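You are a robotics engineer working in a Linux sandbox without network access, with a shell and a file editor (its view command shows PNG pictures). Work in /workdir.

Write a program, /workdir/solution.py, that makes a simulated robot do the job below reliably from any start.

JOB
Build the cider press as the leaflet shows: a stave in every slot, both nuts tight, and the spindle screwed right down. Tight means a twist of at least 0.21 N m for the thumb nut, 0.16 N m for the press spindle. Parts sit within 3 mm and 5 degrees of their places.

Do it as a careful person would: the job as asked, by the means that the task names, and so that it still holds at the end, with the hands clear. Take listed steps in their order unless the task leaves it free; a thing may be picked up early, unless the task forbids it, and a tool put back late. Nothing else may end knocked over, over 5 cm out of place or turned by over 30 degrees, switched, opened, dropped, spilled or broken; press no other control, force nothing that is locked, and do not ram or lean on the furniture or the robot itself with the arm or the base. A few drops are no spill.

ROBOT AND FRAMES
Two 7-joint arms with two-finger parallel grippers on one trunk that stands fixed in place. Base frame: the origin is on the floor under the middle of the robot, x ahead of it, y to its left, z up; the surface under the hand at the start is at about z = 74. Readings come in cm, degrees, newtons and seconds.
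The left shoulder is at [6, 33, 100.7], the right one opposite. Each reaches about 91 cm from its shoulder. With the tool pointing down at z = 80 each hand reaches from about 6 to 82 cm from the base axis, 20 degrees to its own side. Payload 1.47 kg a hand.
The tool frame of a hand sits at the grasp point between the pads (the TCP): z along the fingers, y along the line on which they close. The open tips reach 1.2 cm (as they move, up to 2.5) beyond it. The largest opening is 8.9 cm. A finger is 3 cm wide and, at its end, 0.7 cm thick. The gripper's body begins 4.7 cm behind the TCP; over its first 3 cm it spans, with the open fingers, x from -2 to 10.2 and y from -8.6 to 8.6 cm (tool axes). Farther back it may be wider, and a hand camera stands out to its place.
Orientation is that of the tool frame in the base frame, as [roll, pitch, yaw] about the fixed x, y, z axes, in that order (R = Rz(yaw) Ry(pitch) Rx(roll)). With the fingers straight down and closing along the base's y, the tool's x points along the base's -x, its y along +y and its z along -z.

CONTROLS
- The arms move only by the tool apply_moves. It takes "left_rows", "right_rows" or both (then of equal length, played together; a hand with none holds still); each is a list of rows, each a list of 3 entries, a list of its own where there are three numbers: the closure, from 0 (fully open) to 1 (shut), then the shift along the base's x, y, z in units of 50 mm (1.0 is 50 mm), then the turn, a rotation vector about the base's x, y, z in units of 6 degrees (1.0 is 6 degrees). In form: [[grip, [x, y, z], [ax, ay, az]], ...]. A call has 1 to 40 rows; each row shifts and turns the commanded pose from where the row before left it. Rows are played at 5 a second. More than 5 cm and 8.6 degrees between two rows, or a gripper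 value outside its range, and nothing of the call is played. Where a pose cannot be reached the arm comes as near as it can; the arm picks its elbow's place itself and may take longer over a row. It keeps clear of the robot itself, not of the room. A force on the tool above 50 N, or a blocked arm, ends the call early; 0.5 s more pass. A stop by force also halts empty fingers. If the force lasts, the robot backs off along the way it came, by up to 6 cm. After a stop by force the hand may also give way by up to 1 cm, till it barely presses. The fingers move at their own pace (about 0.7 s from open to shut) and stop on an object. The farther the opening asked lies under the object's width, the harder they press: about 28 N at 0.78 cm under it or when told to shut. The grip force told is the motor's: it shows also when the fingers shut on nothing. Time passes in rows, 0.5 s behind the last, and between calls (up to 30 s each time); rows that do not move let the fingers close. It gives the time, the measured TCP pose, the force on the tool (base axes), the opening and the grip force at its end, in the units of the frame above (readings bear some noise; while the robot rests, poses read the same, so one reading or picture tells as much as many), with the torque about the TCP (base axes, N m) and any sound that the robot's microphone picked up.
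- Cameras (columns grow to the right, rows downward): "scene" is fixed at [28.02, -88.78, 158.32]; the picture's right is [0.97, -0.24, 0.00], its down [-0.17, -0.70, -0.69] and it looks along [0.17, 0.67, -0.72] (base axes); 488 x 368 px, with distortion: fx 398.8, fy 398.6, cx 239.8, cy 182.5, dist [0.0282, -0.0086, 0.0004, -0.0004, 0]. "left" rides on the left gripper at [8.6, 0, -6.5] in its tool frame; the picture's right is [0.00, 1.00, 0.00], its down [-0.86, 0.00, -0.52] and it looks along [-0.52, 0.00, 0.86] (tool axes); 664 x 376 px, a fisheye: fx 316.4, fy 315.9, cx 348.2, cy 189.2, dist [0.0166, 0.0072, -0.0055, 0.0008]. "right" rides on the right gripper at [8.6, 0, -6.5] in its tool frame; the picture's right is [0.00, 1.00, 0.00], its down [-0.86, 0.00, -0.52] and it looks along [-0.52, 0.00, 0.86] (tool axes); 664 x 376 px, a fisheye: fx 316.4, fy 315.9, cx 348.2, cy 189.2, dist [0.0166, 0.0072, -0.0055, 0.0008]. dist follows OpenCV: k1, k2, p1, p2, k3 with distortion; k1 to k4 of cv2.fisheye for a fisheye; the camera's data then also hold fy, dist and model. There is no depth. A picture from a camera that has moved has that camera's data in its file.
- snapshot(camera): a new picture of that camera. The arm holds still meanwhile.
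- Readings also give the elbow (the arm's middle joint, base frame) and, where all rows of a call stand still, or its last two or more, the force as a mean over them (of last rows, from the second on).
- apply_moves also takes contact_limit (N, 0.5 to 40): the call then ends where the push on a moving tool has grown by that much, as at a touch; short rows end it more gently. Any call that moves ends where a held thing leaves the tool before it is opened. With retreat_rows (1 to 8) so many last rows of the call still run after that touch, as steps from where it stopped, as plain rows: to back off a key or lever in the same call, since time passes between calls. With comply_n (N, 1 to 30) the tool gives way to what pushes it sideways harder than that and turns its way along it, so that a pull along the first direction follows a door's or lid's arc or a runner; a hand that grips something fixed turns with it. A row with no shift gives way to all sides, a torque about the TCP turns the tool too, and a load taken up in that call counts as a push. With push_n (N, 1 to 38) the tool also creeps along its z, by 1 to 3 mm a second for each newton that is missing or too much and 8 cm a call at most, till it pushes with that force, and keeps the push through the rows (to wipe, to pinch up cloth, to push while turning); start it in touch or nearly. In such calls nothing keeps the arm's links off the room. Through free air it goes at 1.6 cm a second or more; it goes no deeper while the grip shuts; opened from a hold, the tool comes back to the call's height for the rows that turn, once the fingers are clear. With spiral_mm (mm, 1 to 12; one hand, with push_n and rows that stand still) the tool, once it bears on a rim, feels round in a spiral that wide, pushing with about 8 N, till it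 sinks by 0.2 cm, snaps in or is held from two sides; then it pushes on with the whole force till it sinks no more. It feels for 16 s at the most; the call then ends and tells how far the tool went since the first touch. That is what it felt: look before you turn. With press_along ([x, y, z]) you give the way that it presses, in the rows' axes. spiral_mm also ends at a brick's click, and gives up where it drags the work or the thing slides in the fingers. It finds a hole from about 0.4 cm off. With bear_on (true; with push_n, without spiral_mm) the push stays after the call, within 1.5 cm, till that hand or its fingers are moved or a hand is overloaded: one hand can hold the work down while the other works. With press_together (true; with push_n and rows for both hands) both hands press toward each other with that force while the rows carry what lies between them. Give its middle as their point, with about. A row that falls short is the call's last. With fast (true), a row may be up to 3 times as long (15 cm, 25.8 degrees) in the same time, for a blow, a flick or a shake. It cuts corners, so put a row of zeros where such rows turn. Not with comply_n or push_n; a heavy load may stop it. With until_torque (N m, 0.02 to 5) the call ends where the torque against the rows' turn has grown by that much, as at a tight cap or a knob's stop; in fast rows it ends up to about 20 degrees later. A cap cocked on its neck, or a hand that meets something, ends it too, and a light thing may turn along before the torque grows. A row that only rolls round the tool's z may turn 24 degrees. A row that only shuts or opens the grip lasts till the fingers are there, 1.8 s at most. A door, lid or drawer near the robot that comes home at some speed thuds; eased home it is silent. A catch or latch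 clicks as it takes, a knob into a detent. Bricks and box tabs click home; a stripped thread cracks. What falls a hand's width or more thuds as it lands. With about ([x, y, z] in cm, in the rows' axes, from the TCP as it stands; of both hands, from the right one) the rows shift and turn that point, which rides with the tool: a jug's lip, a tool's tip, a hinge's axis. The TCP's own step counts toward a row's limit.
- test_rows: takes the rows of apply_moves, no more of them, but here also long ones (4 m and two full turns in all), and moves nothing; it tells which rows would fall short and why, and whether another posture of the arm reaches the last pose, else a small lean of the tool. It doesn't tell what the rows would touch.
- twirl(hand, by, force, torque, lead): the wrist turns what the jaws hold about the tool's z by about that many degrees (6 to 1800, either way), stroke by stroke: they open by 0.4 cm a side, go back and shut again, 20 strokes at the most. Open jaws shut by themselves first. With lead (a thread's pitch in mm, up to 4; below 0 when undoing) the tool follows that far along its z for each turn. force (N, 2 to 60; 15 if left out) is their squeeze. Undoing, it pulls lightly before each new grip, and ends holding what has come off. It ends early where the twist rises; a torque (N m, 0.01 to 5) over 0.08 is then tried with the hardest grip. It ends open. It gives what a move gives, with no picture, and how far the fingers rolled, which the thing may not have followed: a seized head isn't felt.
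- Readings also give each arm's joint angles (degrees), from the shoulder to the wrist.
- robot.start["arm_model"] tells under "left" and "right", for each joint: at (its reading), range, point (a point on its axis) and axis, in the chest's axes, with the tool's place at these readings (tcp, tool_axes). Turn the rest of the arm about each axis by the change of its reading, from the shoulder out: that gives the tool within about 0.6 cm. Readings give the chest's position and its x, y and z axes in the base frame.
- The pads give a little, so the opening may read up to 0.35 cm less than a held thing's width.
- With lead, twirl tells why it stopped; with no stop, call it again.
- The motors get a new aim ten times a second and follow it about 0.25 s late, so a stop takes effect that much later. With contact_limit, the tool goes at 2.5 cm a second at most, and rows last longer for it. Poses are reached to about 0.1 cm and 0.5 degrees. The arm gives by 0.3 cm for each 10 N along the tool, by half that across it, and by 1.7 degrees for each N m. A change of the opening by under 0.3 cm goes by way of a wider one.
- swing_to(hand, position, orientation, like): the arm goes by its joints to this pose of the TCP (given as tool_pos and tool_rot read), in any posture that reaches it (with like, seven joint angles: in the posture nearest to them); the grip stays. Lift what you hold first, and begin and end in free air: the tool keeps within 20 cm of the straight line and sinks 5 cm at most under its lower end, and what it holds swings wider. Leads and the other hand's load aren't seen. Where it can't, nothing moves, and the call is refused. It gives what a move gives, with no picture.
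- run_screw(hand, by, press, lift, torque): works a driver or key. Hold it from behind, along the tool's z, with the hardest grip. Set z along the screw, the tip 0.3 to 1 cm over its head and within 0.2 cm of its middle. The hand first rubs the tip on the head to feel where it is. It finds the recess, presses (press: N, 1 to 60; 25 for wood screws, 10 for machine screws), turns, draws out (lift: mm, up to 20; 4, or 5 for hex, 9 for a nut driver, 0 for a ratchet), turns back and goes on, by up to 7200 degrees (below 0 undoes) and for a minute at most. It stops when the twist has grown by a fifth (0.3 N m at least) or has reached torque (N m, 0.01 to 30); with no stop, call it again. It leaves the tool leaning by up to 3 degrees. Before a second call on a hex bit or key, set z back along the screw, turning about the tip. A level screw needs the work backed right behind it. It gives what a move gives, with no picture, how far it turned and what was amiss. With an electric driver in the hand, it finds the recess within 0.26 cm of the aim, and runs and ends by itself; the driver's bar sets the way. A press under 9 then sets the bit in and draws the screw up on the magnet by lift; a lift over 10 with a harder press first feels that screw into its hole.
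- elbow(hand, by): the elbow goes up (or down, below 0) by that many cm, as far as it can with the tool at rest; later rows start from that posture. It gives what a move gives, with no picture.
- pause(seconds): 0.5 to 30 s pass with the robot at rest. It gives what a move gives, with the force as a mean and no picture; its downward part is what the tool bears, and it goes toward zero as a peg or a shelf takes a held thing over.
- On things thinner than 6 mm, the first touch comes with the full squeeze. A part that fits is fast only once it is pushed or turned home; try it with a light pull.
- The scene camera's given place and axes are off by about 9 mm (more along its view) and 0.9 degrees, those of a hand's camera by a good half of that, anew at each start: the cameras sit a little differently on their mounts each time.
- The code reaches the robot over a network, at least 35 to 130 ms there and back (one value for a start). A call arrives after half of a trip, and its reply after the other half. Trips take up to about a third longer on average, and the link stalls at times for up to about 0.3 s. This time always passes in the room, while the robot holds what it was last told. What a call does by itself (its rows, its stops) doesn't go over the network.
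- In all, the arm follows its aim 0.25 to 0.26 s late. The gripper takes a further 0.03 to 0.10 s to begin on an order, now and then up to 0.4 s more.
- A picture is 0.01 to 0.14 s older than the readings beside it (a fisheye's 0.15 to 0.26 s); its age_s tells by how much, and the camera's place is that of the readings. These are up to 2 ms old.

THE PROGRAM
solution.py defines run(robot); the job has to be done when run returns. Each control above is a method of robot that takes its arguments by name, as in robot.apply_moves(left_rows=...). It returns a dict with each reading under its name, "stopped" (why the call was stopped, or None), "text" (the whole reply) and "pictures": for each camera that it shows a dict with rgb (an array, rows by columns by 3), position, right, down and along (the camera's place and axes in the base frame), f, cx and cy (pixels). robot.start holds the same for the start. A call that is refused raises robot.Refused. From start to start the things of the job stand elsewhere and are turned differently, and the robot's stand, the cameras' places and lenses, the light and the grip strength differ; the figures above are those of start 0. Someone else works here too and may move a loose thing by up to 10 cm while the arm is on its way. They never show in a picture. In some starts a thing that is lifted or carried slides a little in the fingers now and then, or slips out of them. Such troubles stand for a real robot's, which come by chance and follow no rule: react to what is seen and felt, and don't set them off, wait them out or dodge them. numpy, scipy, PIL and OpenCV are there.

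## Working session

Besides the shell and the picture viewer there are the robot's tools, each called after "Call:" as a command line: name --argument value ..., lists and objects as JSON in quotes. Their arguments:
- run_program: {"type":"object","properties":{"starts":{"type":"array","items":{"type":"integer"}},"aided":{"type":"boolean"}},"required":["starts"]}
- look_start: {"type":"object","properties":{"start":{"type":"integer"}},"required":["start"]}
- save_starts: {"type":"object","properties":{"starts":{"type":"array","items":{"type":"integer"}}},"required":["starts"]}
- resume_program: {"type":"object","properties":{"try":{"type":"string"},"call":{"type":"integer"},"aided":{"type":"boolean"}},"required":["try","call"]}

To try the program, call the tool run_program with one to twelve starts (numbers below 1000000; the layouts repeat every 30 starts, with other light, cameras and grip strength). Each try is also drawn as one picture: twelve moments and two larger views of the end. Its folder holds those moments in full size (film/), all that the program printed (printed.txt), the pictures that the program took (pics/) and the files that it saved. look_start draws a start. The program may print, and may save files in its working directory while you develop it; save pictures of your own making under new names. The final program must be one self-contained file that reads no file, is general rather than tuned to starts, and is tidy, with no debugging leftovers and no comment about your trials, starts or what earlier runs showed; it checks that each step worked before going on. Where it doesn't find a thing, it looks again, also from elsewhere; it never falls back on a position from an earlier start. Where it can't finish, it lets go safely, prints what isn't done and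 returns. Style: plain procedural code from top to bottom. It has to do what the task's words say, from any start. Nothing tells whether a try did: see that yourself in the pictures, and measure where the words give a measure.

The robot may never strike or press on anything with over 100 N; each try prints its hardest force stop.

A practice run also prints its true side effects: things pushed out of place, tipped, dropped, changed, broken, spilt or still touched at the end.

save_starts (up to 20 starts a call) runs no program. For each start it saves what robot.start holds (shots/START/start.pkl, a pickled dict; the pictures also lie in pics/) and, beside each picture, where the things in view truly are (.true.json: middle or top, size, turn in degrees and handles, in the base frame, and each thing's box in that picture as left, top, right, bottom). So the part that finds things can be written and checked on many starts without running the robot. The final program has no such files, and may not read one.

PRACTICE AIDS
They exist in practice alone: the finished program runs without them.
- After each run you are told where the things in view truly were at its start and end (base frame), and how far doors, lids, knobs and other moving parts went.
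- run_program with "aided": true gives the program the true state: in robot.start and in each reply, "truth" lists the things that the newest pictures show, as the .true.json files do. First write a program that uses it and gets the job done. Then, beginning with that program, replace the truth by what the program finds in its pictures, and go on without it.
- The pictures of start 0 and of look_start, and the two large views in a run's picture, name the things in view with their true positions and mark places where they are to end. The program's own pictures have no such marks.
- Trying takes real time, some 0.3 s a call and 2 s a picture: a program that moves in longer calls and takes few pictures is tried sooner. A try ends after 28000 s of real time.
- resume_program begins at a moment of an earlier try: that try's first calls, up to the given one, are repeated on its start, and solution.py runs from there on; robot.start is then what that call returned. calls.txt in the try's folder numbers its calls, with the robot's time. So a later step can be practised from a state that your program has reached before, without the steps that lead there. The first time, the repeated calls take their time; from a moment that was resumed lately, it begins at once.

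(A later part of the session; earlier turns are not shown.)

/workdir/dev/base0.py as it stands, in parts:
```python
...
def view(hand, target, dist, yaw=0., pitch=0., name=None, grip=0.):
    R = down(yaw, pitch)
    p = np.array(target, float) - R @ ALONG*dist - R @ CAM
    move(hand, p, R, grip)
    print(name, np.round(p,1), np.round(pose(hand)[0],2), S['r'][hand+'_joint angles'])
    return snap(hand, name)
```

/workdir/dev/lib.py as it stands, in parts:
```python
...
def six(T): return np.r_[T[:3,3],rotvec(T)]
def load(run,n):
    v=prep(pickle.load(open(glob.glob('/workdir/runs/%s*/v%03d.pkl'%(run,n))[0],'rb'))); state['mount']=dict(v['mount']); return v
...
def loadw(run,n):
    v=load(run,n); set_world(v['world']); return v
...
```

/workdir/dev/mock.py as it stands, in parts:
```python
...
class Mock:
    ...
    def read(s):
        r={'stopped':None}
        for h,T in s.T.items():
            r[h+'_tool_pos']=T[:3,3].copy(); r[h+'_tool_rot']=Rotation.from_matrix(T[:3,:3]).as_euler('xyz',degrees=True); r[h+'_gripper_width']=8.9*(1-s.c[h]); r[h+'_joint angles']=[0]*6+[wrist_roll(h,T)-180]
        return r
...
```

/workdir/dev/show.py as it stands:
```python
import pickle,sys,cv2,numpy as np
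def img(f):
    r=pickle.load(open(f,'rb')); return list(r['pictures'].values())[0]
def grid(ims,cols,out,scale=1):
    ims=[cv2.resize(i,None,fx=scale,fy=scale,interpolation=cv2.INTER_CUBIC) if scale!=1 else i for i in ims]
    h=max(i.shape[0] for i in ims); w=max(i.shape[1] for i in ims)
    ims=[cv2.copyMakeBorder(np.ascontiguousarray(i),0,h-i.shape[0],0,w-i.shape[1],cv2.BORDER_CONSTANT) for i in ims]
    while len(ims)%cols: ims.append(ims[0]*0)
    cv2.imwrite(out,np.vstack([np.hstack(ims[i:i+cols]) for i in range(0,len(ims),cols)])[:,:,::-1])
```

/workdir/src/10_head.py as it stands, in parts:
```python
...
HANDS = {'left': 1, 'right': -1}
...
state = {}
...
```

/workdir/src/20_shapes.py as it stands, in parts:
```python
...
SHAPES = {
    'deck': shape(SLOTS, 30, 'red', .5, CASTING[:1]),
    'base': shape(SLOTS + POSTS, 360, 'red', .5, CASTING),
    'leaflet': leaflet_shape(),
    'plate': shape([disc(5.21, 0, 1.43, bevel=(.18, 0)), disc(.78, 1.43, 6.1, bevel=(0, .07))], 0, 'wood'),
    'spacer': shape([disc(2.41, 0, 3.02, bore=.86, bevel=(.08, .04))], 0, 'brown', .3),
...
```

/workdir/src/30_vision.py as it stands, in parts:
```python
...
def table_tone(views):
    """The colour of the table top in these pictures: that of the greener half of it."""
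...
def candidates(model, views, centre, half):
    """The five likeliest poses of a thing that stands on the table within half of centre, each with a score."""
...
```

Call:
run_program --starts '[348,351,355,356,358,341,330,332,339,343,345,359]' --aided false

```text
start 348: the program ran to its end; ended at 1404 s after 662 calls; force stops 0; side effects: none; picture: runs/033_start348/film.png
truly, at the start (base frame, cm): oak stave middle [32.8, 22.4, 79.8], turned -73.0 degrees; oak stave middle [34.0, 18.6, 79.8], turned -73.0 degrees; oak stave middle [35.2, 14.8, 79.8], turned -73.0 degrees; oak stave middle [38.3, 24.1, 79.8], turned -73.0 degrees; oak stave middle [39.5, 20.3, 79.8], turned -73.0 degrees; oak stave middle [40.7, 16.5, 79.8], turned -73.0 degrees; oak stave middle [27.8, -25.6, 79.8], turned -78.0 degrees; oak stave middle [28.6, -29.5, 79.8], turned -78.0 degrees; oak stave middle [29.4, -33.5, 79.8], turned -78.0 degrees; oak stave middle [33.5, -24.5, 79.8], turned -78.0 degrees; oak stave middle [34.3, -28.4, 79.8], turned -78.0 degrees; oak stave middle [35.1, -32.3, 79.8], turned -78.0 degrees; pressing plate middle [27.3, -4.7, 77.1], turned -106.0 degrees; spacer block middle [47.6, -30.3, 75.5], turned -33.0 degrees; iron thrust block middle [53.3, -18.7, 75.6], turned 155.0 degrees; basket hoop middle [55.8, 20.6, 75.0], turned -83.0 degrees
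truly, at the end (base frame, cm): oak stave middle [43.5, -11.0, 81.8], turned 180.0 degrees; oak stave middle [46.5, -10.2, 81.8], turned -150.0 degrees; oak stave middle [48.7, -8.0, 81.8], turned -120.0 degrees; oak stave middle [46.5, 0.2, 81.8], turned 150.0 degrees; oak stave middle [48.7, -2.0, 81.8], turned 120.0 degrees; oak stave middle [49.5, -5.0, 81.8], turned -90.0 degrees; oak stave middle [40.5, -10.2, 81.8], turned 150.0 degrees; oak stave middle [40.5, 0.2, 81.8], turned -150.0 degrees; oak stave middle [37.5, -5.0, 81.8], turned -90.0 degrees; oak stave middle [43.5, 1.0, 81.8], turned 0.0 degrees; oak stave middle [38.3, -8.0, 81.8], turned -60.0 degrees; oak stave middle [38.3, -2.0, 81.8], turned 60.0 degrees; pressing plate middle [43.5, -5.1, 81.8], turned -145.0 degrees; spacer block middle [43.5, -5.1, 81.7], turned 7.0 degrees; iron thrust block middle [43.6, -5.1, 84.8], turned -175.0 degrees; basket hoop middle [55.8, 20.6, 75.0], turned -83.0 degrees
Trying again, as the plate has slipped out of the fingers.
Trying again, as the plate has slipped out of the fingers.
Trying again, as the stave has slipped out of the fingers.
The press is built.

start 351: the program ran to its end; ended at 890 s after 449 calls; force stops 0; side effects: none; picture: runs/033_start351/film.png
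truly, at the start (base frame, cm): oak stave middle [37.4, 24.7, 79.8], turned -108.0 degrees; oak stave middle [36.2, 20.9, 79.8], turned -108.0 degrees; oak stave middle [35.0, 17.1, 79.8], turned -108.0 degrees; oak stave middle [42.9, 22.9, 79.8], turned -108.0 degrees; oak stave middle [41.7, 19.1, 79.8], turned -108.0 degrees; oak stave middle [40.5, 15.3, 79.8], turned -108.0 degrees; oak stave middle [41.8, -17.5, 79.8], turned -110.0 degrees; oak stave middle [40.5, -21.3, 79.8], turned -110.0 degrees; oak stave middle [39.1, -25.1, 79.8], turned -110.0 degrees; oak stave middle [47.3, -19.5, 79.8], turned -110.0 degrees; oak stave middle [45.9, -23.3, 79.8], turned -110.0 degrees; oak stave middle [44.6, -27.0, 79.8], turned -110.0 degrees; pressing plate middle [33.7, -3.5, 77.1], turned -146.0 degrees; spacer block middle [28.9, -16.5, 75.5], turned -71.0 degrees; iron thrust block middle [49.0, -41.8, 75.6], turned -29.0 degrees; basket hoop middle [56.4, 21.8, 75.0], turned -109.0 degrees
truly, at the end (base frame, cm): oak stave middle [43.3, -3.0, 81.8], turned -60.0 degrees; oak stave middle [48.5, -6.0, 81.8], turned 180.0 degrees; oak stave middle [51.5, 5.2, 81.8], turned 150.0 degrees; oak stave middle [48.5, 6.0, 81.8], turned -180.0 degrees; oak stave middle [53.7, 3.0, 81.8], turned 120.0 degrees; oak stave middle [54.5, 0.0, 81.8], turned -90.0 degrees; oak stave middle [45.5, 5.2, 81.8], turned -150.0 degrees; oak stave middle [53.7, -3.0, 81.8], turned -120.0 degrees; oak stave middle [45.5, -5.2, 81.8], turned -30.0 degrees; oak stave middle [43.3, 3.0, 81.8], turned -120.0 degrees; oak stave middle [42.5, 0.0, 81.8], turned 90.0 degrees; oak stave middle [51.5, -5.2, 81.8], turned -150.0 degrees; pressing plate middle [48.4, 0.0, 81.8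], turned -68.0 degrees; spacer block middle [48.5, 0.0, 81.7], turned -40.0 degrees; iron thrust block middle [48.4, 0.0, 84.8], turned 31.0 degrees; basket hoop middle [56.4, 21.8, 75.0], turned -109.0 degrees
Trying again, as the plate has slipped out of the fingers.
The press is built.

start 355: the program ran to its end; ended at 178 s after 93 calls; force stops 0; side effects: none; picture: runs/033_start355/film.png
truly, at the start (base frame, cm): oak stave middle [41.5, 24.0, 79.8], turned -119.0 degrees; oak stave middle [39.6, 20.5, 79.8], turned -119.0 degrees; oak stave middle [37.6, 16.9, 79.8], turned -119.0 degrees; oak stave middle [46.6, 21.2, 79.8], turned -119.0 degrees; oak stave middle [44.7, 17.7, 79.8], turned -119.0 degrees; oak stave middle [42.7, 14.1, 79.8], turned -119.0 degrees; oak stave middle [39.3, -19.5, 79.8], turned -82.0 degrees; oak stave middle [39.8, -23.5, 79.8], turned -82.0 degrees; oak stave middle [40.4, -27.4, 79.8], turned -82.0 degrees; oak stave middle [45.0, -18.7, 79.8], turned -82.0 degrees; oak stave middle [45.6, -22.7, 79.8], turned -82.0 degrees; oak stave middle [46.1, -26.7, 79.8], turned -82.0 degrees; pressing plate middle [66.2, -5.4, 77.0], turned 140.0 degrees; spacer block middle [52.7, -39.8, 75.5], turned 19.0 degrees; iron thrust block middle [40.9, -41.9, 75.6], turned 31.0 degrees; basket hoop middle [63.4, 14.4, 75.0], turned 18.0 degrees
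truly, at the end (base frame, cm): oak stave middle [41.5, 24.0, 79.8], turned -119.0 degrees; oak stave middle [39.6, 20.5, 79.8], turned -119.0 degrees; oak stave middle [37.6, 16.9, 79.8], turned -119.0 degrees; oak stave middle [46.6, 21.2, 79.8], turned -119.0 degrees; oak stave middle [44.7, 17.7, 79.8], turned -119.0 degrees; oak stave middle [42.7, 14.1, 79.8], turned -119.0 degrees; oak stave middle [39.3, -19.5, 79.8], turned -82.0 degrees; oak stave middle [39.8, -23.5, 79.8], turned -82.0 degrees; oak stave middle [40.4, -27.4, 79.8], turned -82.0 degrees; oak stave middle [45.0, -18.7, 79.8], turned -82.0 degrees; oak stave middle [45.6, -22.7, 79.8], turned -82.0 degrees; oak stave middle [46.1, -26.7, 79.8], turned -82.0 degrees; pressing plate middle [66.2, -5.4, 77.0], turned 140.0 degrees; spacer block middle [52.7, -39.8, 75.5], turned 19.0 degrees; iron thrust block middle [40.9, -41.9, 75.6], turned 31.0 degrees; basket hoop middle [63.4, 14.4, 75.0], turned 18.0 degrees
Stopping, as not found: leaflet. Not done: plate, spacer, thrust block, staves, hoop, beam, nuts, spindle.

start 356: the program ran to its end; ended at 1309 s after 659 calls; force stops 0; side effects: none; picture: runs/033_start356/film.png
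truly, at the start (base frame, cm): oak stave middle [42.4, 26.1, 79.8], turned -126.0 degrees; oak stave middle [40.0, 22.9, 79.8], turned -126.0 degrees; oak stave middle [37.7, 19.6, 79.8], turned -126.0 degrees; oak stave middle [47.1, 22.7, 79.8], turned -126.0 degrees; oak stave middle [44.7, 19.5, 79.8], turned -126.0 degrees; oak stave middle [42.4, 16.2, 79.8], turned -126.0 degrees; oak stave middle [47.6, -18.0, 79.8], turned -85.0 degrees; oak stave middle [47.9, -22.0, 79.8], turned -85.0 degrees; oak stave middle [48.3, -26.0, 79.8], turned -85.0 degrees; oak stave middle [53.4, -17.5, 79.8], turned -85.0 degrees; oak stave middle [53.7, -21.5, 79.8], turned -85.0 degrees; oak stave middle [54.1, -25.5, 79.8], turned -85.0 degrees; pressing plate middle [64.8, 0.6, 77.0], turned -150.0 degrees; spacer block middle [49.2, -38.2, 75.5], turned 35.0 degrees; iron thrust block middle [63.4, -14.3, 75.6], turned 28.0 degrees; basket hoop middle [69.7, 23.2, 75.0], turned -87.0 degrees
truly, at the end (base frame, cm): oak stave middle [48.3, 3.0, 81.8], turned -120.0 degrees; oak stave middle [53.5, 6.0, 81.8], turned -180.0 degrees; oak stave middle [47.5, 0.0, 81.8], turned 90.0 degrees; oak stave middle [50.5, 5.2, 81.8], turned 30.0 degrees; oak stave middle [56.5, 5.2, 81.8], turned 150.0 degrees; oak stave middle [58.7, 3.0, 81.8], turned 120.0 degrees; oak stave middle [59.5, 0.0, 81.8], turned -90.0 degrees; oak stave middle [58.7, -3.0, 81.8], turned -120.0 degrees; oak stave middle [48.3, -3.0, 81.8], turned -60.0 degrees; oak stave middle [53.5, -6.0, 81.8], turned 180.0 degrees; oak stave middle [56.5, -5.2, 81.8], turned 30.0 degrees; oak stave middle [50.5, -5.2, 81.8], turned -30.0 degrees; pressing plate middle [53.5, 0.0, 81.8], turned -165.0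 degrees; spacer block middle [53.5, 0.0, 81.7], turned 66.0 degrees; iron thrust block middle [53.5, 0.1, 84.8], turned 43.0 degrees; basket hoop middle [69.7, 23.2, 75.0], turned -87.0 degrees
Trying again, as the stave has slipped out of the fingers.
Trying again, as the stave has slipped out of the fingers.
The press is built.

start 358: the program ran to its end; ended at 947 s after 490 calls; force stops 0; side effects: none; picture: runs/033_start358/film.png
truly, at the start (base frame, cm): oak stave middle [45.8, 21.7, 79.8], turned -101.0 degrees; oak stave middle [45.0, 17.8, 79.8], turned -101.0 degrees; oak stave middle [44.3, 13.9, 79.8], turned -101.0 degrees; oak stave middle [51.5, 20.6, 79.8], turned -101.0 degrees; oak stave middle [50.7, 16.7, 79.8], turned -101.0 degrees; oak stave middle [49.9, 12.8, 79.8], turned -101.0 degrees; oak stave middle [39.7, -8.0, 79.8], turned -88.0 degrees; oak stave middle [39.9, -12.0, 79.8], turned -88.0 degrees; oak stave middle [40.0, -16.0, 79.8], turned -88.0 degrees; oak stave middle [45.5, -7.8, 79.8], turned -88.0 degrees; oak stave middle [45.7, -11.8, 79.8], turned -88.0 degrees; oak stave middle [45.8, -15.8, 79.8], turned -88.0 degrees; pressing plate middle [71.7, 2.9, 77.0], turned -173.0 degrees; spacer block middle [85.2, -35.9, 75.5], turned 25.0 degrees; iron thrust block middle [46.6, -26.5, 75.6], turned -128.0 degrees; basket hoop middle [68.4, 23.7, 75.0], turned -87.0 degrees
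truly, at the end (base frame, cm): oak stave middle [52.5, 0.0, 81.8], turned -90.0 degrees; oak stave middle [55.5, 5.2, 81.8], turned -150.0 degrees; oak stave middle [61.5, 5.2, 81.8], turned -30.0 degrees; oak stave middle [53.3, 3.0, 81.8], turned -120.0 degrees; oak stave middle [63.7, 3.0, 81.8], turned -60.0 degrees; oak stave middle [58.5, 6.0, 81.8], turned 180.0 degrees; oak stave middle [58.5, -6.0, 81.8], turned 0.0 degrees; oak stave middle [55.5, -5.2, 81.8], turned -30.0 degrees; oak stave middle [53.3, -3.0, 81.8], turned -60.0 degrees; oak stave middle [64.5, 0.0, 81.8], turned -90.0 degrees; oak stave middle [63.6, -3.0, 81.8], turned -120.0 degrees; oak stave middle [61.5, -5.2, 81.8], turned -150.0 degrees; pressing plate middle [58.6, 0.0, 81.8], turned -173.0 degrees; spacer block middle [58.7, 0.0, 81.7], turned 22.0 degrees; iron thrust block middle [58.6, 0.0, 84.8], turned -126.0 degrees; basket hoop middle [68.4, 23.7, 75.0], turned -87.0 degrees
The press is built.

start 341: the program ran to its end; ended at 1014 s after 503 calls; force stops 0; side effects: none; picture: runs/033_start341/film.png
truly, at the start (base frame, cm): oak stave middle [38.2, 35.8, 79.8], turned -95.0 degrees; oak stave middle [37.8, 31.8, 79.8], turned -95.0 degrees; oak stave middle [37.5, 27.8, 79.8], turned -95.0 degrees; oak stave middle [43.9, 35.3, 79.8], turned -95.0 degrees; oak stave middle [43.6, 31.4, 79.8], turned -95.0 degrees; oak stave middle [43.3, 27.4, 79.8], turned -95.0 degrees; oak stave middle [34.9, -10.5, 79.8], turned -91.0 degrees; oak stave middle [34.8, -14.5, 79.8], turned -91.0 degrees; oak stave middle [34.8, -18.5, 79.8], turned -91.0 degrees; oak stave middle [40.7, -10.6, 79.8], turned -91.0 degrees; oak stave middle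 [40.6, -14.6, 79.8], turned -91.0 degrees; oak stave middle [40.6, -18.5, 79.8], turned -91.0 degrees; pressing plate middle [39.1, 0.1, 77.0], turned -18.0 degrees; spacer block middle [55.6, -34.7, 75.5], turned 90.0 degrees; iron thrust block middle [42.3, -34.6, 75.6], turned -96.0 degrees; basket hoop middle [65.2, 29.6, 75.0], turned -79.0 degrees
truly, at the end (base frame, cm): oak stave middle [47.5, 5.0, 81.8], turned 90.0 degrees; oak stave middle [48.3, 8.0, 81.8], turned 60.0 degrees; oak stave middle [53.5, 11.0, 81.8], turned 180.0 degrees; oak stave middle [50.5, 10.2, 81.8], turned 30.0 degrees; oak stave middle [56.5, 10.2, 81.8], turned 150.0 degrees; oak stave middle [58.7, 8.0, 81.8], turned -60.0 degrees; oak stave middle [56.5, -0.2, 81.8], turned 30.0 degrees; oak stave middle [53.5, -1.0, 81.8], turned 0.0 degrees; oak stave middle [48.3, 2.0, 81.8], turned -60.0 degrees; oak stave middle [59.5, 5.0, 81.8], turned -90.0 degrees; oak stave middle [58.7, 2.0, 81.8], turned -120.0 degrees; oak stave middle [50.5, -0.2, 81.8], turned -30.0 degrees; pressing plate middle [53.5, 5.0, 81.8], turned -3.0 degrees; spacer block middle [53.5, 5.0, 81.7], turned 136.0 degrees; iron thrust block middle [53.6, 5.0, 84.8], turned -50.0 degrees; basket hoop middle [65.2, 29.6, 75.0], turned -79.0 degrees
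Trying again, as the stave has slipped out of the fingers.
Trying again, as the fingers did not close on the stave as expected.
The press is built.

start 330: the program ran to its end; ended at 841 s after 411 calls; force stops 0; side effects: none; picture: runs/033_start330/film.png
truly, at the start (base frame, cm): oak stave middle [38.9, 17.7, 79.8], turned -78.0 degrees; oak stave middle [39.8, 13.8, 79.8], turned -78.0 degrees; oak stave middle [40.6, 9.9, 79.8], turned -78.0 degrees; oak stave middle [44.6, 19.0, 79.8], turned -78.0 degrees; oak stave middle [45.4, 15.0, 79.8], turned -78.0 degrees; oak stave middle [46.3, 11.1, 79.8], turned -78.0 degrees; oak stave middle [40.8, -30.4, 79.8], turned -83.0 degrees; oak stave middle [41.3, -34.3, 79.8], turned -83.0 degrees; oak stave middle [41.8, -38.3, 79.8], turned -83.0 degrees; oak stave middle [46.5, -29.6, 79.8], turned -83.0 degrees; oak stave middle [47.0, -33.6, 79.8], turned -83.0 degrees; oak stave middle [47.5, -37.6, 79.8], turned -83.0 degrees; pressing plate middle [49.9, -54.0, 77.0], turned -99.0 degrees; spacer block middle [56.7, -28.3, 75.5], turned 168.0 degrees; iron thrust block middle [34.8, -35.8, 75.6], turned -171.0 degrees; basket hoop middle [62.4, 14.9, 75.0], turned -119.0 degrees
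truly, at the end (base frame, cm): oak stave middle [48.3, -7.0, 81.8], turned -120.0 degrees; oak stave middle [53.5, -4.0, 81.8], turned 180.0 degrees; oak stave middle [58.7, -7.0, 81.8], turned 120.0 degrees; oak stave middle [50.5, -4.8, 81.8], turned -150.0 degrees; oak stave middle [56.5, -4.8, 81.8], turned 150.0 degrees; oak stave middle [59.5, -10.0, 81.8], turned -90.0 degrees; oak stave middle [53.5, -16.0, 81.8], turned 0.0 degrees; oak stave middle [50.5, -15.2, 81.8], turned 150.0 degrees; oak stave middle [47.5, -10.0, 81.8], turned 90.0 degrees; oak stave middle [58.7, -13.0, 81.8], turned 60.0 degrees; oak stave middle [56.5, -15.2, 81.8], turned 30.0 degrees; oak stave middle [48.3, -13.0, 81.8], turned 120.0 degrees; pressing plate middle [53.4, -10.0, 81.8], turned -41.0 degrees; spacer block middle [53.4, -10.0, 81.7], turned -162.0 degrees; iron thrust block middle [53.4, -10.0, 84.8], turned -141.0 degrees; basket hoop middle [62.4, 14.9, 75.0], turned -119.0 degrees
The press is built.

start 332: the program ran to its end; ended at 1215 s after 614 calls; force stops 0; side effects: none; picture: runs/033_start332/film.png
truly, at the start (base frame, cm): oak stave middle [32.6, 19.8, 79.8], turned -90.0 degrees; oak stave middle [32.7, 15.8, 79.8], turned -90.0 degrees; oak stave middle [32.7, 11.8, 79.8], turned -90.0 degrees; oak stave middle [38.4, 19.8, 79.8], turned -90.0 degrees; oak stave middle [38.5, 15.8, 79.8], turned -90.0 degrees; oak stave middle [38.5, 11.8, 79.8], turned -90.0 degrees; oak stave middle [36.5, -32.3, 79.8], turned -70.0 degrees; oak stave middle [37.8, -36.1, 79.8], turned -70.0 degrees; oak stave middle [39.2, -39.9, 79.8], turned -70.0 degrees; oak stave middle [41.9, -30.4, 79.8], turned -70.0 degrees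; oak stave middle [43.3, -34.2, 79.8], turned -70.0 degrees; oak stave middle [44.6, -37.9, 79.8], turned -70.0 degrees; pressing plate middle [59.4, -29.2, 77.0], turned -49.0 degrees; spacer block middle [72.9, -44.4, 75.5], turned -64.0 degrees; iron thrust block middle [29.6, -31.7, 75.6], turned -107.0 degrees; basket hoop middle [52.6, 11.1, 75.0], turned 31.0 degrees
truly, at the end (base frame, cm): oak stave middle [45.5, -4.8, 81.8], turned 30.0 degrees; oak stave middle [48.5, -16.0, 81.8], turned 180.0 degrees; oak stave middle [51.5, -4.8, 81.8], turned 150.0 degrees; oak stave middle [48.5, -4.0, 81.8], turned -180.0 degrees; oak stave middle [53.6, -7.0, 81.8], turned 120.0 degrees; oak stave middle [54.5, -10.0, 81.8], turned -90.0 degrees; oak stave middle [43.3, -7.0, 81.8], turned -120.0 degrees; oak stave middle [45.5, -15.2, 81.8], turned 150.0 degrees; oak stave middle [42.5, -10.0, 81.8], turned 90.0 degrees; oak stave middle [53.7, -13.0, 81.8], turned 60.0 degrees; oak stave middle [51.5, -15.2, 81.8], turned 30.0 degrees; oak stave middle [43.3, -13.0, 81.8], turned 120.0 degrees; pressing plate middle [48.5, -10.0, 81.8], turned -19.0 degrees; spacer block middle [48.5, -10.0, 81.7], turned -109.0 degrees; iron thrust block middle [48.5, -10.0, 84.8], turned -17.0 degrees; basket hoop middle [52.6, 11.1, 75.0], turned 31.0 degrees
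Trying again, as the stave has slipped out of the fingers.
The press is built.

start 339: the program ran to its end; ended at 1047 s after 534 calls; force stops 0; side effects: none; picture: runs/033_start339/film.png
truly, at the start (base frame, cm): oak stave middle [29.7, 20.4, 79.8], turned -89.0 degrees; oak stave middle [29.7, 16.4, 79.8], turned -89.0 degrees; oak stave middle [29.8, 12.4, 79.8], turned -89.0 degrees; oak stave middle [35.5, 20.5, 79.8], turned -89.0 degrees; oak stave middle [35.5, 16.5, 79.8], turned -89.0 degrees; oak stave middle [35.6, 12.5, 79.8], turned -89.0 degrees; oak stave middle [43.9, -20.0, 79.8], turned -82.0 degrees; oak stave middle [44.5, -24.0, 79.8], turned -82.0 degrees; oak stave middle [45.1, -28.0, 79.8], turned -82.0 degrees; oak stave middle [49.7, -19.2, 79.8], turned -82.0 degrees; oak stave middle [50.2, -23.2, 79.8], turned -82.0 degrees; oak stave middle [50.8, -27.1, 79.8], turned -82.0 degrees; pressing plate middle [62.9, -22.5, 77.0], turned -97.0 degrees; spacer block middle [64.8, 0.4, 75.5], turned 167.0 degrees; iron thrust block middle [62.3, -12.5, 75.6], turned -16.0 degrees; basket hoop middle [48.6, 21.5, 75.0], turned -103.0 degrees
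truly, at the end (base frame, cm): oak stave middle [43.3, 3.0, 81.8], turned -120.0 degrees; oak stave middle [45.5, 5.2, 81.8], turned -150.0 degrees; oak stave middle [48.5, 6.0, 81.8], turned -180.0 degrees; oak stave middle [51.5, 5.2, 81.8], turned 150.0 degrees; oak stave middle [53.7, 3.0, 81.8], turned 120.0 degrees; oak stave middle [54.5, 0.0, 81.8], turned -90.0 degrees; oak stave middle [53.7, -3.0, 81.8], turned -120.0 degrees; oak stave middle [45.5, -5.2, 81.8], turned 150.0 degrees; oak stave middle [42.5, 0.0, 81.8], turned 90.0 degrees; oak stave middle [51.5, -5.2, 81.8], turned 30.0 degrees; oak stave middle [43.3, -3.0, 81.8], turned 120.0 degrees; oak stave middle [48.5, -6.0, 81.8], turned -180.0 degrees; pressing plate middle [48.6, 0.0, 81.8], turned -67.0 degrees; spacer block middle [48.5, 0.1, 81.7], turned -177.0 degrees; iron thrust block middle [48.6, 0.1, 84.8], turned 15.0 degrees; basket hoop middle [48.6, 21.5, 75.0], turned -103.0 degrees
Trying again, as the stave has slipped out of the fingers.
The press is built.

start 343: the program ran to its end; ended at 1054 s after 509 calls; force stops 0; side effects: none; picture: runs/033_start343/film.png
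truly, at the start (base frame, cm): oak stave middle [38.6, 5.2, 79.8], turned -81.0 degrees; oak stave middle [39.2, 1.3, 79.8], turned -81.0 degrees; oak stave middle [39.8, -2.7, 79.8], turned -81.0 degrees; oak stave middle [44.3, 6.1, 79.8], turned -81.0 degrees; oak stave middle [44.9, 2.2, 79.8], turned -81.0 degrees; oak stave middle [45.5, -1.8, 79.8], turned -81.0 degrees; oak stave middle [49.0, -34.6, 79.8], turned -93.0 degrees; oak stave middle [48.8, -38.6, 79.8], turned -93.0 degrees; oak stave middle [48.6, -42.6, 79.8], turned -93.0 degrees; oak stave middle [54.8, -34.9, 79.8], turned -93.0 degrees; oak stave middle [54.6, -38.9, 79.8], turned -93.0 degrees; oak stave middle [54.4, -42.9, 79.8], turned -93.0 degrees; pressing plate middle [65.8, -31.7, 77.0], turned 101.0 degrees; spacer block middle [39.1, -28.2, 75.5], turned 44.0 degrees; iron thrust block middle [35.4, -49.5, 75.6], turned -9.0 degrees; basket hoop middle [64.7, 0.7, 75.0], turned 15.0 degrees
truly, at the end (base frame, cm): oak stave middle [48.3, -12.0, 81.8], turned -120.0 degrees; oak stave middle [50.5, -9.8, 81.8], turned -150.0 degrees; oak stave middle [58.7, -12.0, 81.8], turned 120.0 degrees; oak stave middle [56.5, -9.8, 81.8], turned 150.0 degrees; oak stave middle [59.5, -15.0, 81.8], turned -90.0 degrees; oak stave middle [53.5, -9.0, 81.8], turned 0.0 degrees; oak stave middle [56.5, -20.2, 81.8], turned 30.0 degrees; oak stave middle [50.5, -20.2, 81.8], turned 150.0 degrees; oak stave middle [47.5, -15.0, 81.8], turned 90.0 degrees; oak stave middle [58.7, -18.0, 81.8], turned 60.0 degrees; oak stave middle [48.3, -18.0, 81.8], turned 120.0 degrees; oak stave middle [53.5, -21.0, 81.8], turned 180.0 degrees; pressing plate middle [53.6, -15.0, 81.8], turned 116.0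 degrees; spacer block middle [53.6, -15.1, 81.7], turned 14.0 degrees; iron thrust block middle [53.6, -15.1, 84.8], turned -9.0 degrees; basket hoop middle [64.7, 0.7, 75.0], turned 15.0 degrees
Trying again, as the stave has slipped out of the fingers.
The press is built.

start 345: the program ran to its end; ended at 1085 s after 555 calls; force stops 0; side effects: none; picture: runs/033_start345/film.png
truly, at the start (base frame, cm): oak stave middle [35.3, 3.3, 79.8], turned -62.0 degrees; oak stave middle [37.2, -0.2, 79.8], turned -62.0 degrees; oak stave middle [39.1, -3.7, 79.8], turned -62.0 degrees; oak stave middle [40.4, 6.1, 79.8], turned -62.0 degrees; oak stave middle [42.3, 2.6, 79.8], turned -62.0 degrees; oak stave middle [44.2, -1.0, 79.8], turned -62.0 degrees; oak stave middle [44.4, -35.5, 79.8], turned -106.0 degrees; oak stave middle [43.3, -39.3, 79.8], turned -106.0 degrees; oak stave middle [42.1, -43.2, 79.8], turned -106.0 degrees; oak stave middle [49.9, -37.1, 79.8], turned -106.0 degrees; oak stave middle [48.8, -40.9, 79.8], turned -106.0 degrees; oak stave middle [47.7, -44.8, 79.8], turned -106.0 degrees; pressing plate middle [68.1, -26.6, 77.0], turned 0.0 degrees; spacer block middle [42.0, -24.8, 75.5], turned -45.0 degrees; iron thrust block middle [34.7, -45.6, 75.6], turned 83.0 degrees; basket hoop middle [62.7, 4.5, 75.0], turned -155.0 degrees
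truly, at the end (base frame, cm): oak stave middle [48.3, -18.0, 81.8], turned -60.0 degrees; oak stave middle [53.5, -9.0, 81.8], turned -180.0 degrees; oak stave middle [58.7, -12.0, 81.8], turned 120.0 degrees; oak stave middle [50.5, -9.8, 81.8], turned -150.0 degrees; oak stave middle [56.5, -9.8, 81.8], turned 150.0 degrees; oak stave middle [59.5, -15.0, 81.8], turned -90.0 degrees; oak stave middle [58.7, -18.0, 81.8], turned -120.0 degrees; oak stave middle [53.5, -21.0, 81.8], turned 0.0 degrees; oak stave middle [48.3, -12.0, 81.8], turned 60.0 degrees; oak stave middle [56.5, -20.2, 81.8], turned 30.0 degrees; oak stave middle [50.5, -20.2, 81.8], turned -30.0 degrees; oak stave middle [47.5, -15.0, 81.8], turned -90.0 degrees; pressing plate middle [53.5, -14.9, 81.8], turned 16.0 degrees; spacer block middle [53.5, -14.9, 81.7], turned -37.0 degrees; iron thrust block middle [53.5, -14.9, 84.8], turned -157.0 degrees; basket hoop middle [62.7, 4.5, 75.0], turned -155.0 degrees
Trying again, as the stave has slipped out of the fingers.
Trying again, as the stave has slipped out of the fingers.
The press is built.

start 359: the program ran to its end; ended at 1017 s after 496 calls; force stops 0; side effects: none; picture: runs/033_start359/film.png
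truly, at the start (base frame, cm): oak stave middle [26.3, 16.5, 79.8], turned -66.0 degrees; oak stave middle [27.9, 12.8, 79.8], turned -66.0 degrees; oak stave middle [29.6, 9.2, 79.8], turned -66.0 degrees; oak stave middle [31.6, 18.8, 79.8], turned -66.0 degrees; oak stave middle [33.2, 15.2, 79.8], turned -66.0 degrees; oak stave middle [34.9, 11.5, 79.8], turned -66.0 degrees; oak stave middle [30.8, -19.3, 79.8], turned -64.0 degrees; oak stave middle [32.6, -22.9, 79.8], turned -64.0 degrees; oak stave middle [34.3, -26.5, 79.8], turned -64.0 degrees; oak stave middle [36.0, -16.7, 79.8], turned -64.0 degrees; oak stave middle [37.8, -20.3, 79.8], turned -64.0 degrees; oak stave middle [39.5, -23.9, 79.8], turned -64.0 degrees; pressing plate middle [57.9, -10.5, 77.0], turned 178.0 degrees; spacer block middle [22.8, -23.5, 75.5], turned 53.0 degrees; iron thrust block middle [46.1, -34.5, 75.6], turned -17.0 degrees; basket hoop middle [53.0, 21.9, 75.0], turned 118.0 degrees
truly, at the end (base frame, cm): oak stave middle [38.3, -3.0, 81.8], turned -60.0 degrees; oak stave middle [46.5, 5.2, 81.8], turned 150.0 degrees; oak stave middle [49.5, 0.0, 81.8], turned -90.0 degrees; oak stave middle [40.5, -5.2, 81.8], turned -30.0 degrees; oak stave middle [48.7, 3.0, 81.8], turned 120.0 degrees; oak stave middle [37.5, 0.0, 81.8], turned -90.0 degrees; oak stave middle [43.5, 6.0, 81.8], turned 0.0 degrees; oak stave middle [40.5, 5.2, 81.8], turned -150.0 degrees; oak stave middle [38.3, 3.0, 81.8], turned -120.0 degrees; oak stave middle [48.7, -3.0, 81.8], turned -120.0 degrees; oak stave middle [46.5, -5.2, 81.8], turned 30.0 degrees; oak stave middle [43.5, -6.0, 81.8], turned -180.0 degrees; pressing plate middle [43.5, 0.0, 81.8], turned 179.0 degrees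; spacer block middle [43.5, 0.0, 81.7], turned 113.0 degrees; iron thrust block middle [43.4, 0.0, 84.8], turned 29.0 degrees; basket hoop middle [53.0, 21.9, 75.0], turned 118.0 degrees
Trying again, as the stave has slipped out of the fingers.
The press is built.
```

```bash
cd /workdir; grep -E "BASKET|DEV LOST|GAVE" runs/033_*/log.txt | cut -c10-170; for r in 348 351 356 358 341; do echo == $r; awk '/PLAN plate/{p=1} /PLAN spacer/{p=0} p' runs/033_start$r/log.txt | grep -E "PLAN|DRAW|stopped .|ease|slide|check|locate|MISHAP|gripped" | cut -c1-190; done
```

```text
start330/log.txt:[407 832s] BASKET 5 [0.62, 0.65, 0.58, 0.72, 0.73, 0.83, 0.82, 0.67, 0.71, 0.68, 0.7, 0.6]
start332/log.txt:[451 906s] DEV LOST [  66.11  -32.01   74.     -0.     -0.   -179.81] [ 42.5  -10.01  77.     0.     0.   -89.98]
start332/log.txt:[468 928s] BASKET 5 [0.73, 0.57, 0.52, 0.8, 0.63, 0.82, 0.71, 0.66, 0.65, 0.7, 0.71, 0.11]
start339/log.txt:[463 911s] DEV LOST [  62.05  -18.02   74.     -0.     -0.   -159.92] [ 42.5   -0.01  77.     0.     0.   -89.96]
start339/log.txt:[480 935s] BASKET 5 [0.61, 0.59, 0.65, 0.39, 0.61, 0.73, 0.7, 0.68, 0.58, 0.68, 0.72, 0.15]
start341/log.txt:[499 1005s] BASKET 5 [0.61, 0.56, 0.62, 0.71, 0.64, 0.77, 0.74, 0.73, 0.77, 0.7, 0.74, 0.69]
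start343/log.txt:[434 911s] DEV LOST [  66.03  -31.98   74.     -0.     -0.   -179.84] [ 47.5  -15.01  77.     0.     0.   -89.96]
start343/log.txt:[451 934s] BASKET 5 [0.57, 0.81, 0.62, 0.67, 0.81, 0.8, 0.58, 0.67, 0.57, 0.7, 0.66, 0.14]
start345/log.txt:[551 1077s] BASKET 5 [0.65, 0.79, 0.69, 0.67, 0.73, 0.64, 0.9, 0.79, 0.74, 0.72, 0.64, 0.57]
start348/log.txt:[580 1235s] DEV LOST [ 27.96 -13.99  74.     0.     0.   120.23] [ 37.5   -5.01  77.     0.     0.   -89.96]
start348/log.txt:[600 1270s] BASKET 5 [0.55, 0.72, 0.49, 0.7, 0.53, 0.74, 0.8, 0.69, 0.6, 0.72, 0.58, 0.1]
start351/log.txt:[445 880s] BASKET 5 [0.54, 0.44, 0.54, 0.52, 0.59, 0.81, 0.65, 0.74, 0.66, 0.66, 0.81, 0.7]
start356/log.txt:[563 1123s] DEV LOST [ 48.07 -48.04  74.     0.     0.   160.  ] [ 47.51  -0.01  77.     0.     0.   -89.94]
start356/log.txt:[580 1146s] BASKET 5 [0.52, 0.75, 0.81, 0.67, 0.63, 0.78, 0.74, 0.74, 0.8, 0.68, 0.66, 0.15]
start358/log.txt:[396 774s] DEV LOST [  44.14   32.03   74.     -0.     -0.   -179.73] [ 52.5   -0.01  77.     0.     0.   -89.95]
start358/log.txt:[413 796s] BASKET 5 [0.8, 0.63, 0.56, 0.66, 0.7, 0.7, 0.9, 0.81, 0.71, 0.69, 0.6, 0.14]
start359/log.txt:[492 1006s] BASKET 5 [0.74, 0.55, 0.7, 0.7, 0.8, 0.72, 0.87, 0.73, 0.61, 0.73, 0.66, 0.71]
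== 348
[71 149s] PLAN plate left 0.8 1.59 1.6 lead 0.0 leans [0, 0] [ 43.5   -5.01  78.8    0.     0.   135.04]
[83 194s] gripped 1.6 25.3 [3.5, -1.0, 0.1]
[83 194s] DRAW OUT plate [-2.    0.03  0.3 ]
[85 198s] MISHAP the plate has slipped out of the fingers
[106 234s] locate plate 0.94 [27.16 -4.73 74.89] tilt 3.0
[106 234s] PLAN plate left 0.9 1.59 1.6 lead 0.0 leans [3, 0] [ 43.5   -5.01  78.8    0.     0.   135.04]
[116 277s] gripped 1.61 24.6 [-1.6, 0.9, 0.1]
[116 277s] DRAW OUT plate [-2.    0.03  0.3 ]
[118 281s] MISHAP the plate has slipped out of the fingers
[139 318s] locate plate 0.89 [27.11 -4.64 75.84] tilt 13.8
[139 318s] PLAN plate left 1.1 1.59 1.6 lead 0.0 leans [14, 0] [ 43.5   -5.01  78.8    0.     0.   135.04]
[149 358s] gripped 1.64 25.0 [-0.5, 0.2, -0.5]
[149 358s] DRAW OUT plate [-2.    0.04  0.3 ]
[155 367s]    ease 0 [-0.03 -0.01  0.05] [ 0.08 -0.06  0.16]
[156 369s] slide -0.01 [0.2, -0.3, 0.5] [-0.04, -0.02, 0.02]
[159 373s] check plate 0.87 [-0.06  0.04  0.    0.    0.   -0.  ]
== 351
[68 141s] PLAN plate left 0.8 1.59 1.6 lead 0.0 leans [0, 0] [ 48.5   -0.01  78.8    0.     0.   135.05]
[76 174s] gripped 1.56 28.3 [0.6, 0.6, -0.6]
[76 174s] DRAW OUT plate [-1.76 -0.94  0.3 ]
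[78 178s] MISHAP the plate has slipped out of the fingers
[96 202s] locate plate 0.94 [33.56 -3.5  75.14] tilt 6.3
[96 202s] PLAN plate left 0.9 1.59 1.6 lead 0.0 leans [6, 0] [ 48.5   -0.01  78.8    0.     0.   135.05]
[102 230s] gripped 1.58 27.6 [-2.9, 1.2, 0.0]
[102 230s] DRAW OUT plate [-1.95 -0.45  0.3 ]
[110 241s]    ease 0 [-0.06 -0.03 -0.04] [ 0.04  0.18 -0.15]
[111 244s] slide 0.08 [0.1, 0.1, 1.7] [-0.04, -0.05, 0.0]
[114 247s] check plate 0.89 [ 0.11 -0.01  0.    0.    0.    0.  ]
== 356
[68 139s] PLAN plate left 0.7 1.59 1.6 lead 0.0 leans [0, 0] [ 53.51  -0.    78.8    0.     0.   150.06]
[76 171s] gripped 1.6 28.0 [-0.6, -0.3, -0.6]
[76 171s] DRAW OUT plate [3.   0.15 0.3 ]
[84 184s]    ease 0 [ 0.07  0.09 -0.04] [ 0.05  0.09 -0.06]
[85 186s] slide 0.01 [0.3, -0.7, 0.6] [0.0, 0.02, 0.01]
[88 189s] check plate 0.86 [ 0.06 -0.07  0.    0.    0.   -0.  ]
== 358
[68 139s] PLAN plate left 1.4 1.59 1.6 lead 0.0 leans [10, 10] [ 58.5   -0.01  78.8    0.     0.   150.05]
[76 173s] gripped 1.58 21.8 [0.3, 0.0, 0.2]
[76 173s] DRAW OUT plate [0.98 0.22 0.3 ]
[82 183s]    ease 0 [ 0.   -0.02 -0.08] [-0.14 -0.04  0.03]
[83 185s] slide -0.01 [0.2, -0.5, 0.6] [0.0, 0.02, 0.01]
[86 188s] check plate 0.81 [-0.09 -0.02  0.    0.    0.    0.  ]
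== 341
[68 140s] PLAN plate left 0.8 1.59 1.6 lead 0.0 leans [0, 0] [ 53.51   4.99  78.8    0.     0.   150.01]
[76 174s] gripped 1.59 27.0 [-1.1, 0.0, 0.8]
[76 174s] DRAW OUT plate [-1.89 -0.64  0.3 ]
[83 185s]    ease 0 [ 0.02 -0.    0.11] [ 0.    0.   -0.31]
[84 188s] slide 0.01 [-0.1, -0.3, 0.0] [-0.02, 0.02, 0.02]
[87 191s] check plate 0.88 [-0.05 -0.09  0.    0.    0.    0.  ]
```

```bash
cd /workdir; python3 - <<'E'
exec(open('/workdir/dev/lib.py').read())
r='033_start355'
V=[load(r,n) for n in range(1,25)]; loadw(r,24)
state['table tone'] = {hand: table_tone([view for view in V[:8] if view['hand'] == hand]) for hand in HANDS}
for k in range(3):
    W=V[8*k:8*k+8]; print([(round(float(s),2),six(p).round(1)) for s,p in candidates(SHAPES['leaflet'],W,(80,0),(25,25))[:3]])
ims=[V[n]['rgb'] for n in (1,2,5,6)]
grid(ims,2,'/tmp/a.png')
for v in V[:8]:
    pass
E
```

```text
[(0.3, array([77. , -7.2, 74. ,  0. ,  0. ,  2.4])), (0.29, array([77. , -9. , 74. ,  0. ,  0. ,  2.4])), (0.29, array([ 77. , -11.4,  74. ,   0. ,   0. ,   2.4]))]
[(0.3, array([77. , -7.2, 74. ,  0. ,  0. ,  2.4])), (0.3, array([ 77. , -11.4,  74. ,   0. ,   0. ,   2.4])), (0.3, array([77. , -9. , 74. ,  0. ,  0. ,  2.4]))]
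[(0.3, array([77. , -6.6, 74. ,  0. ,  0. ,  2.4])), (0.3, array([76.4,  0.6, 74. ,  0. ,  0. ,  2.4])), (0.3, array([77. , -9.6, 74. ,  0. ,  0. ,  2.4]))]
```

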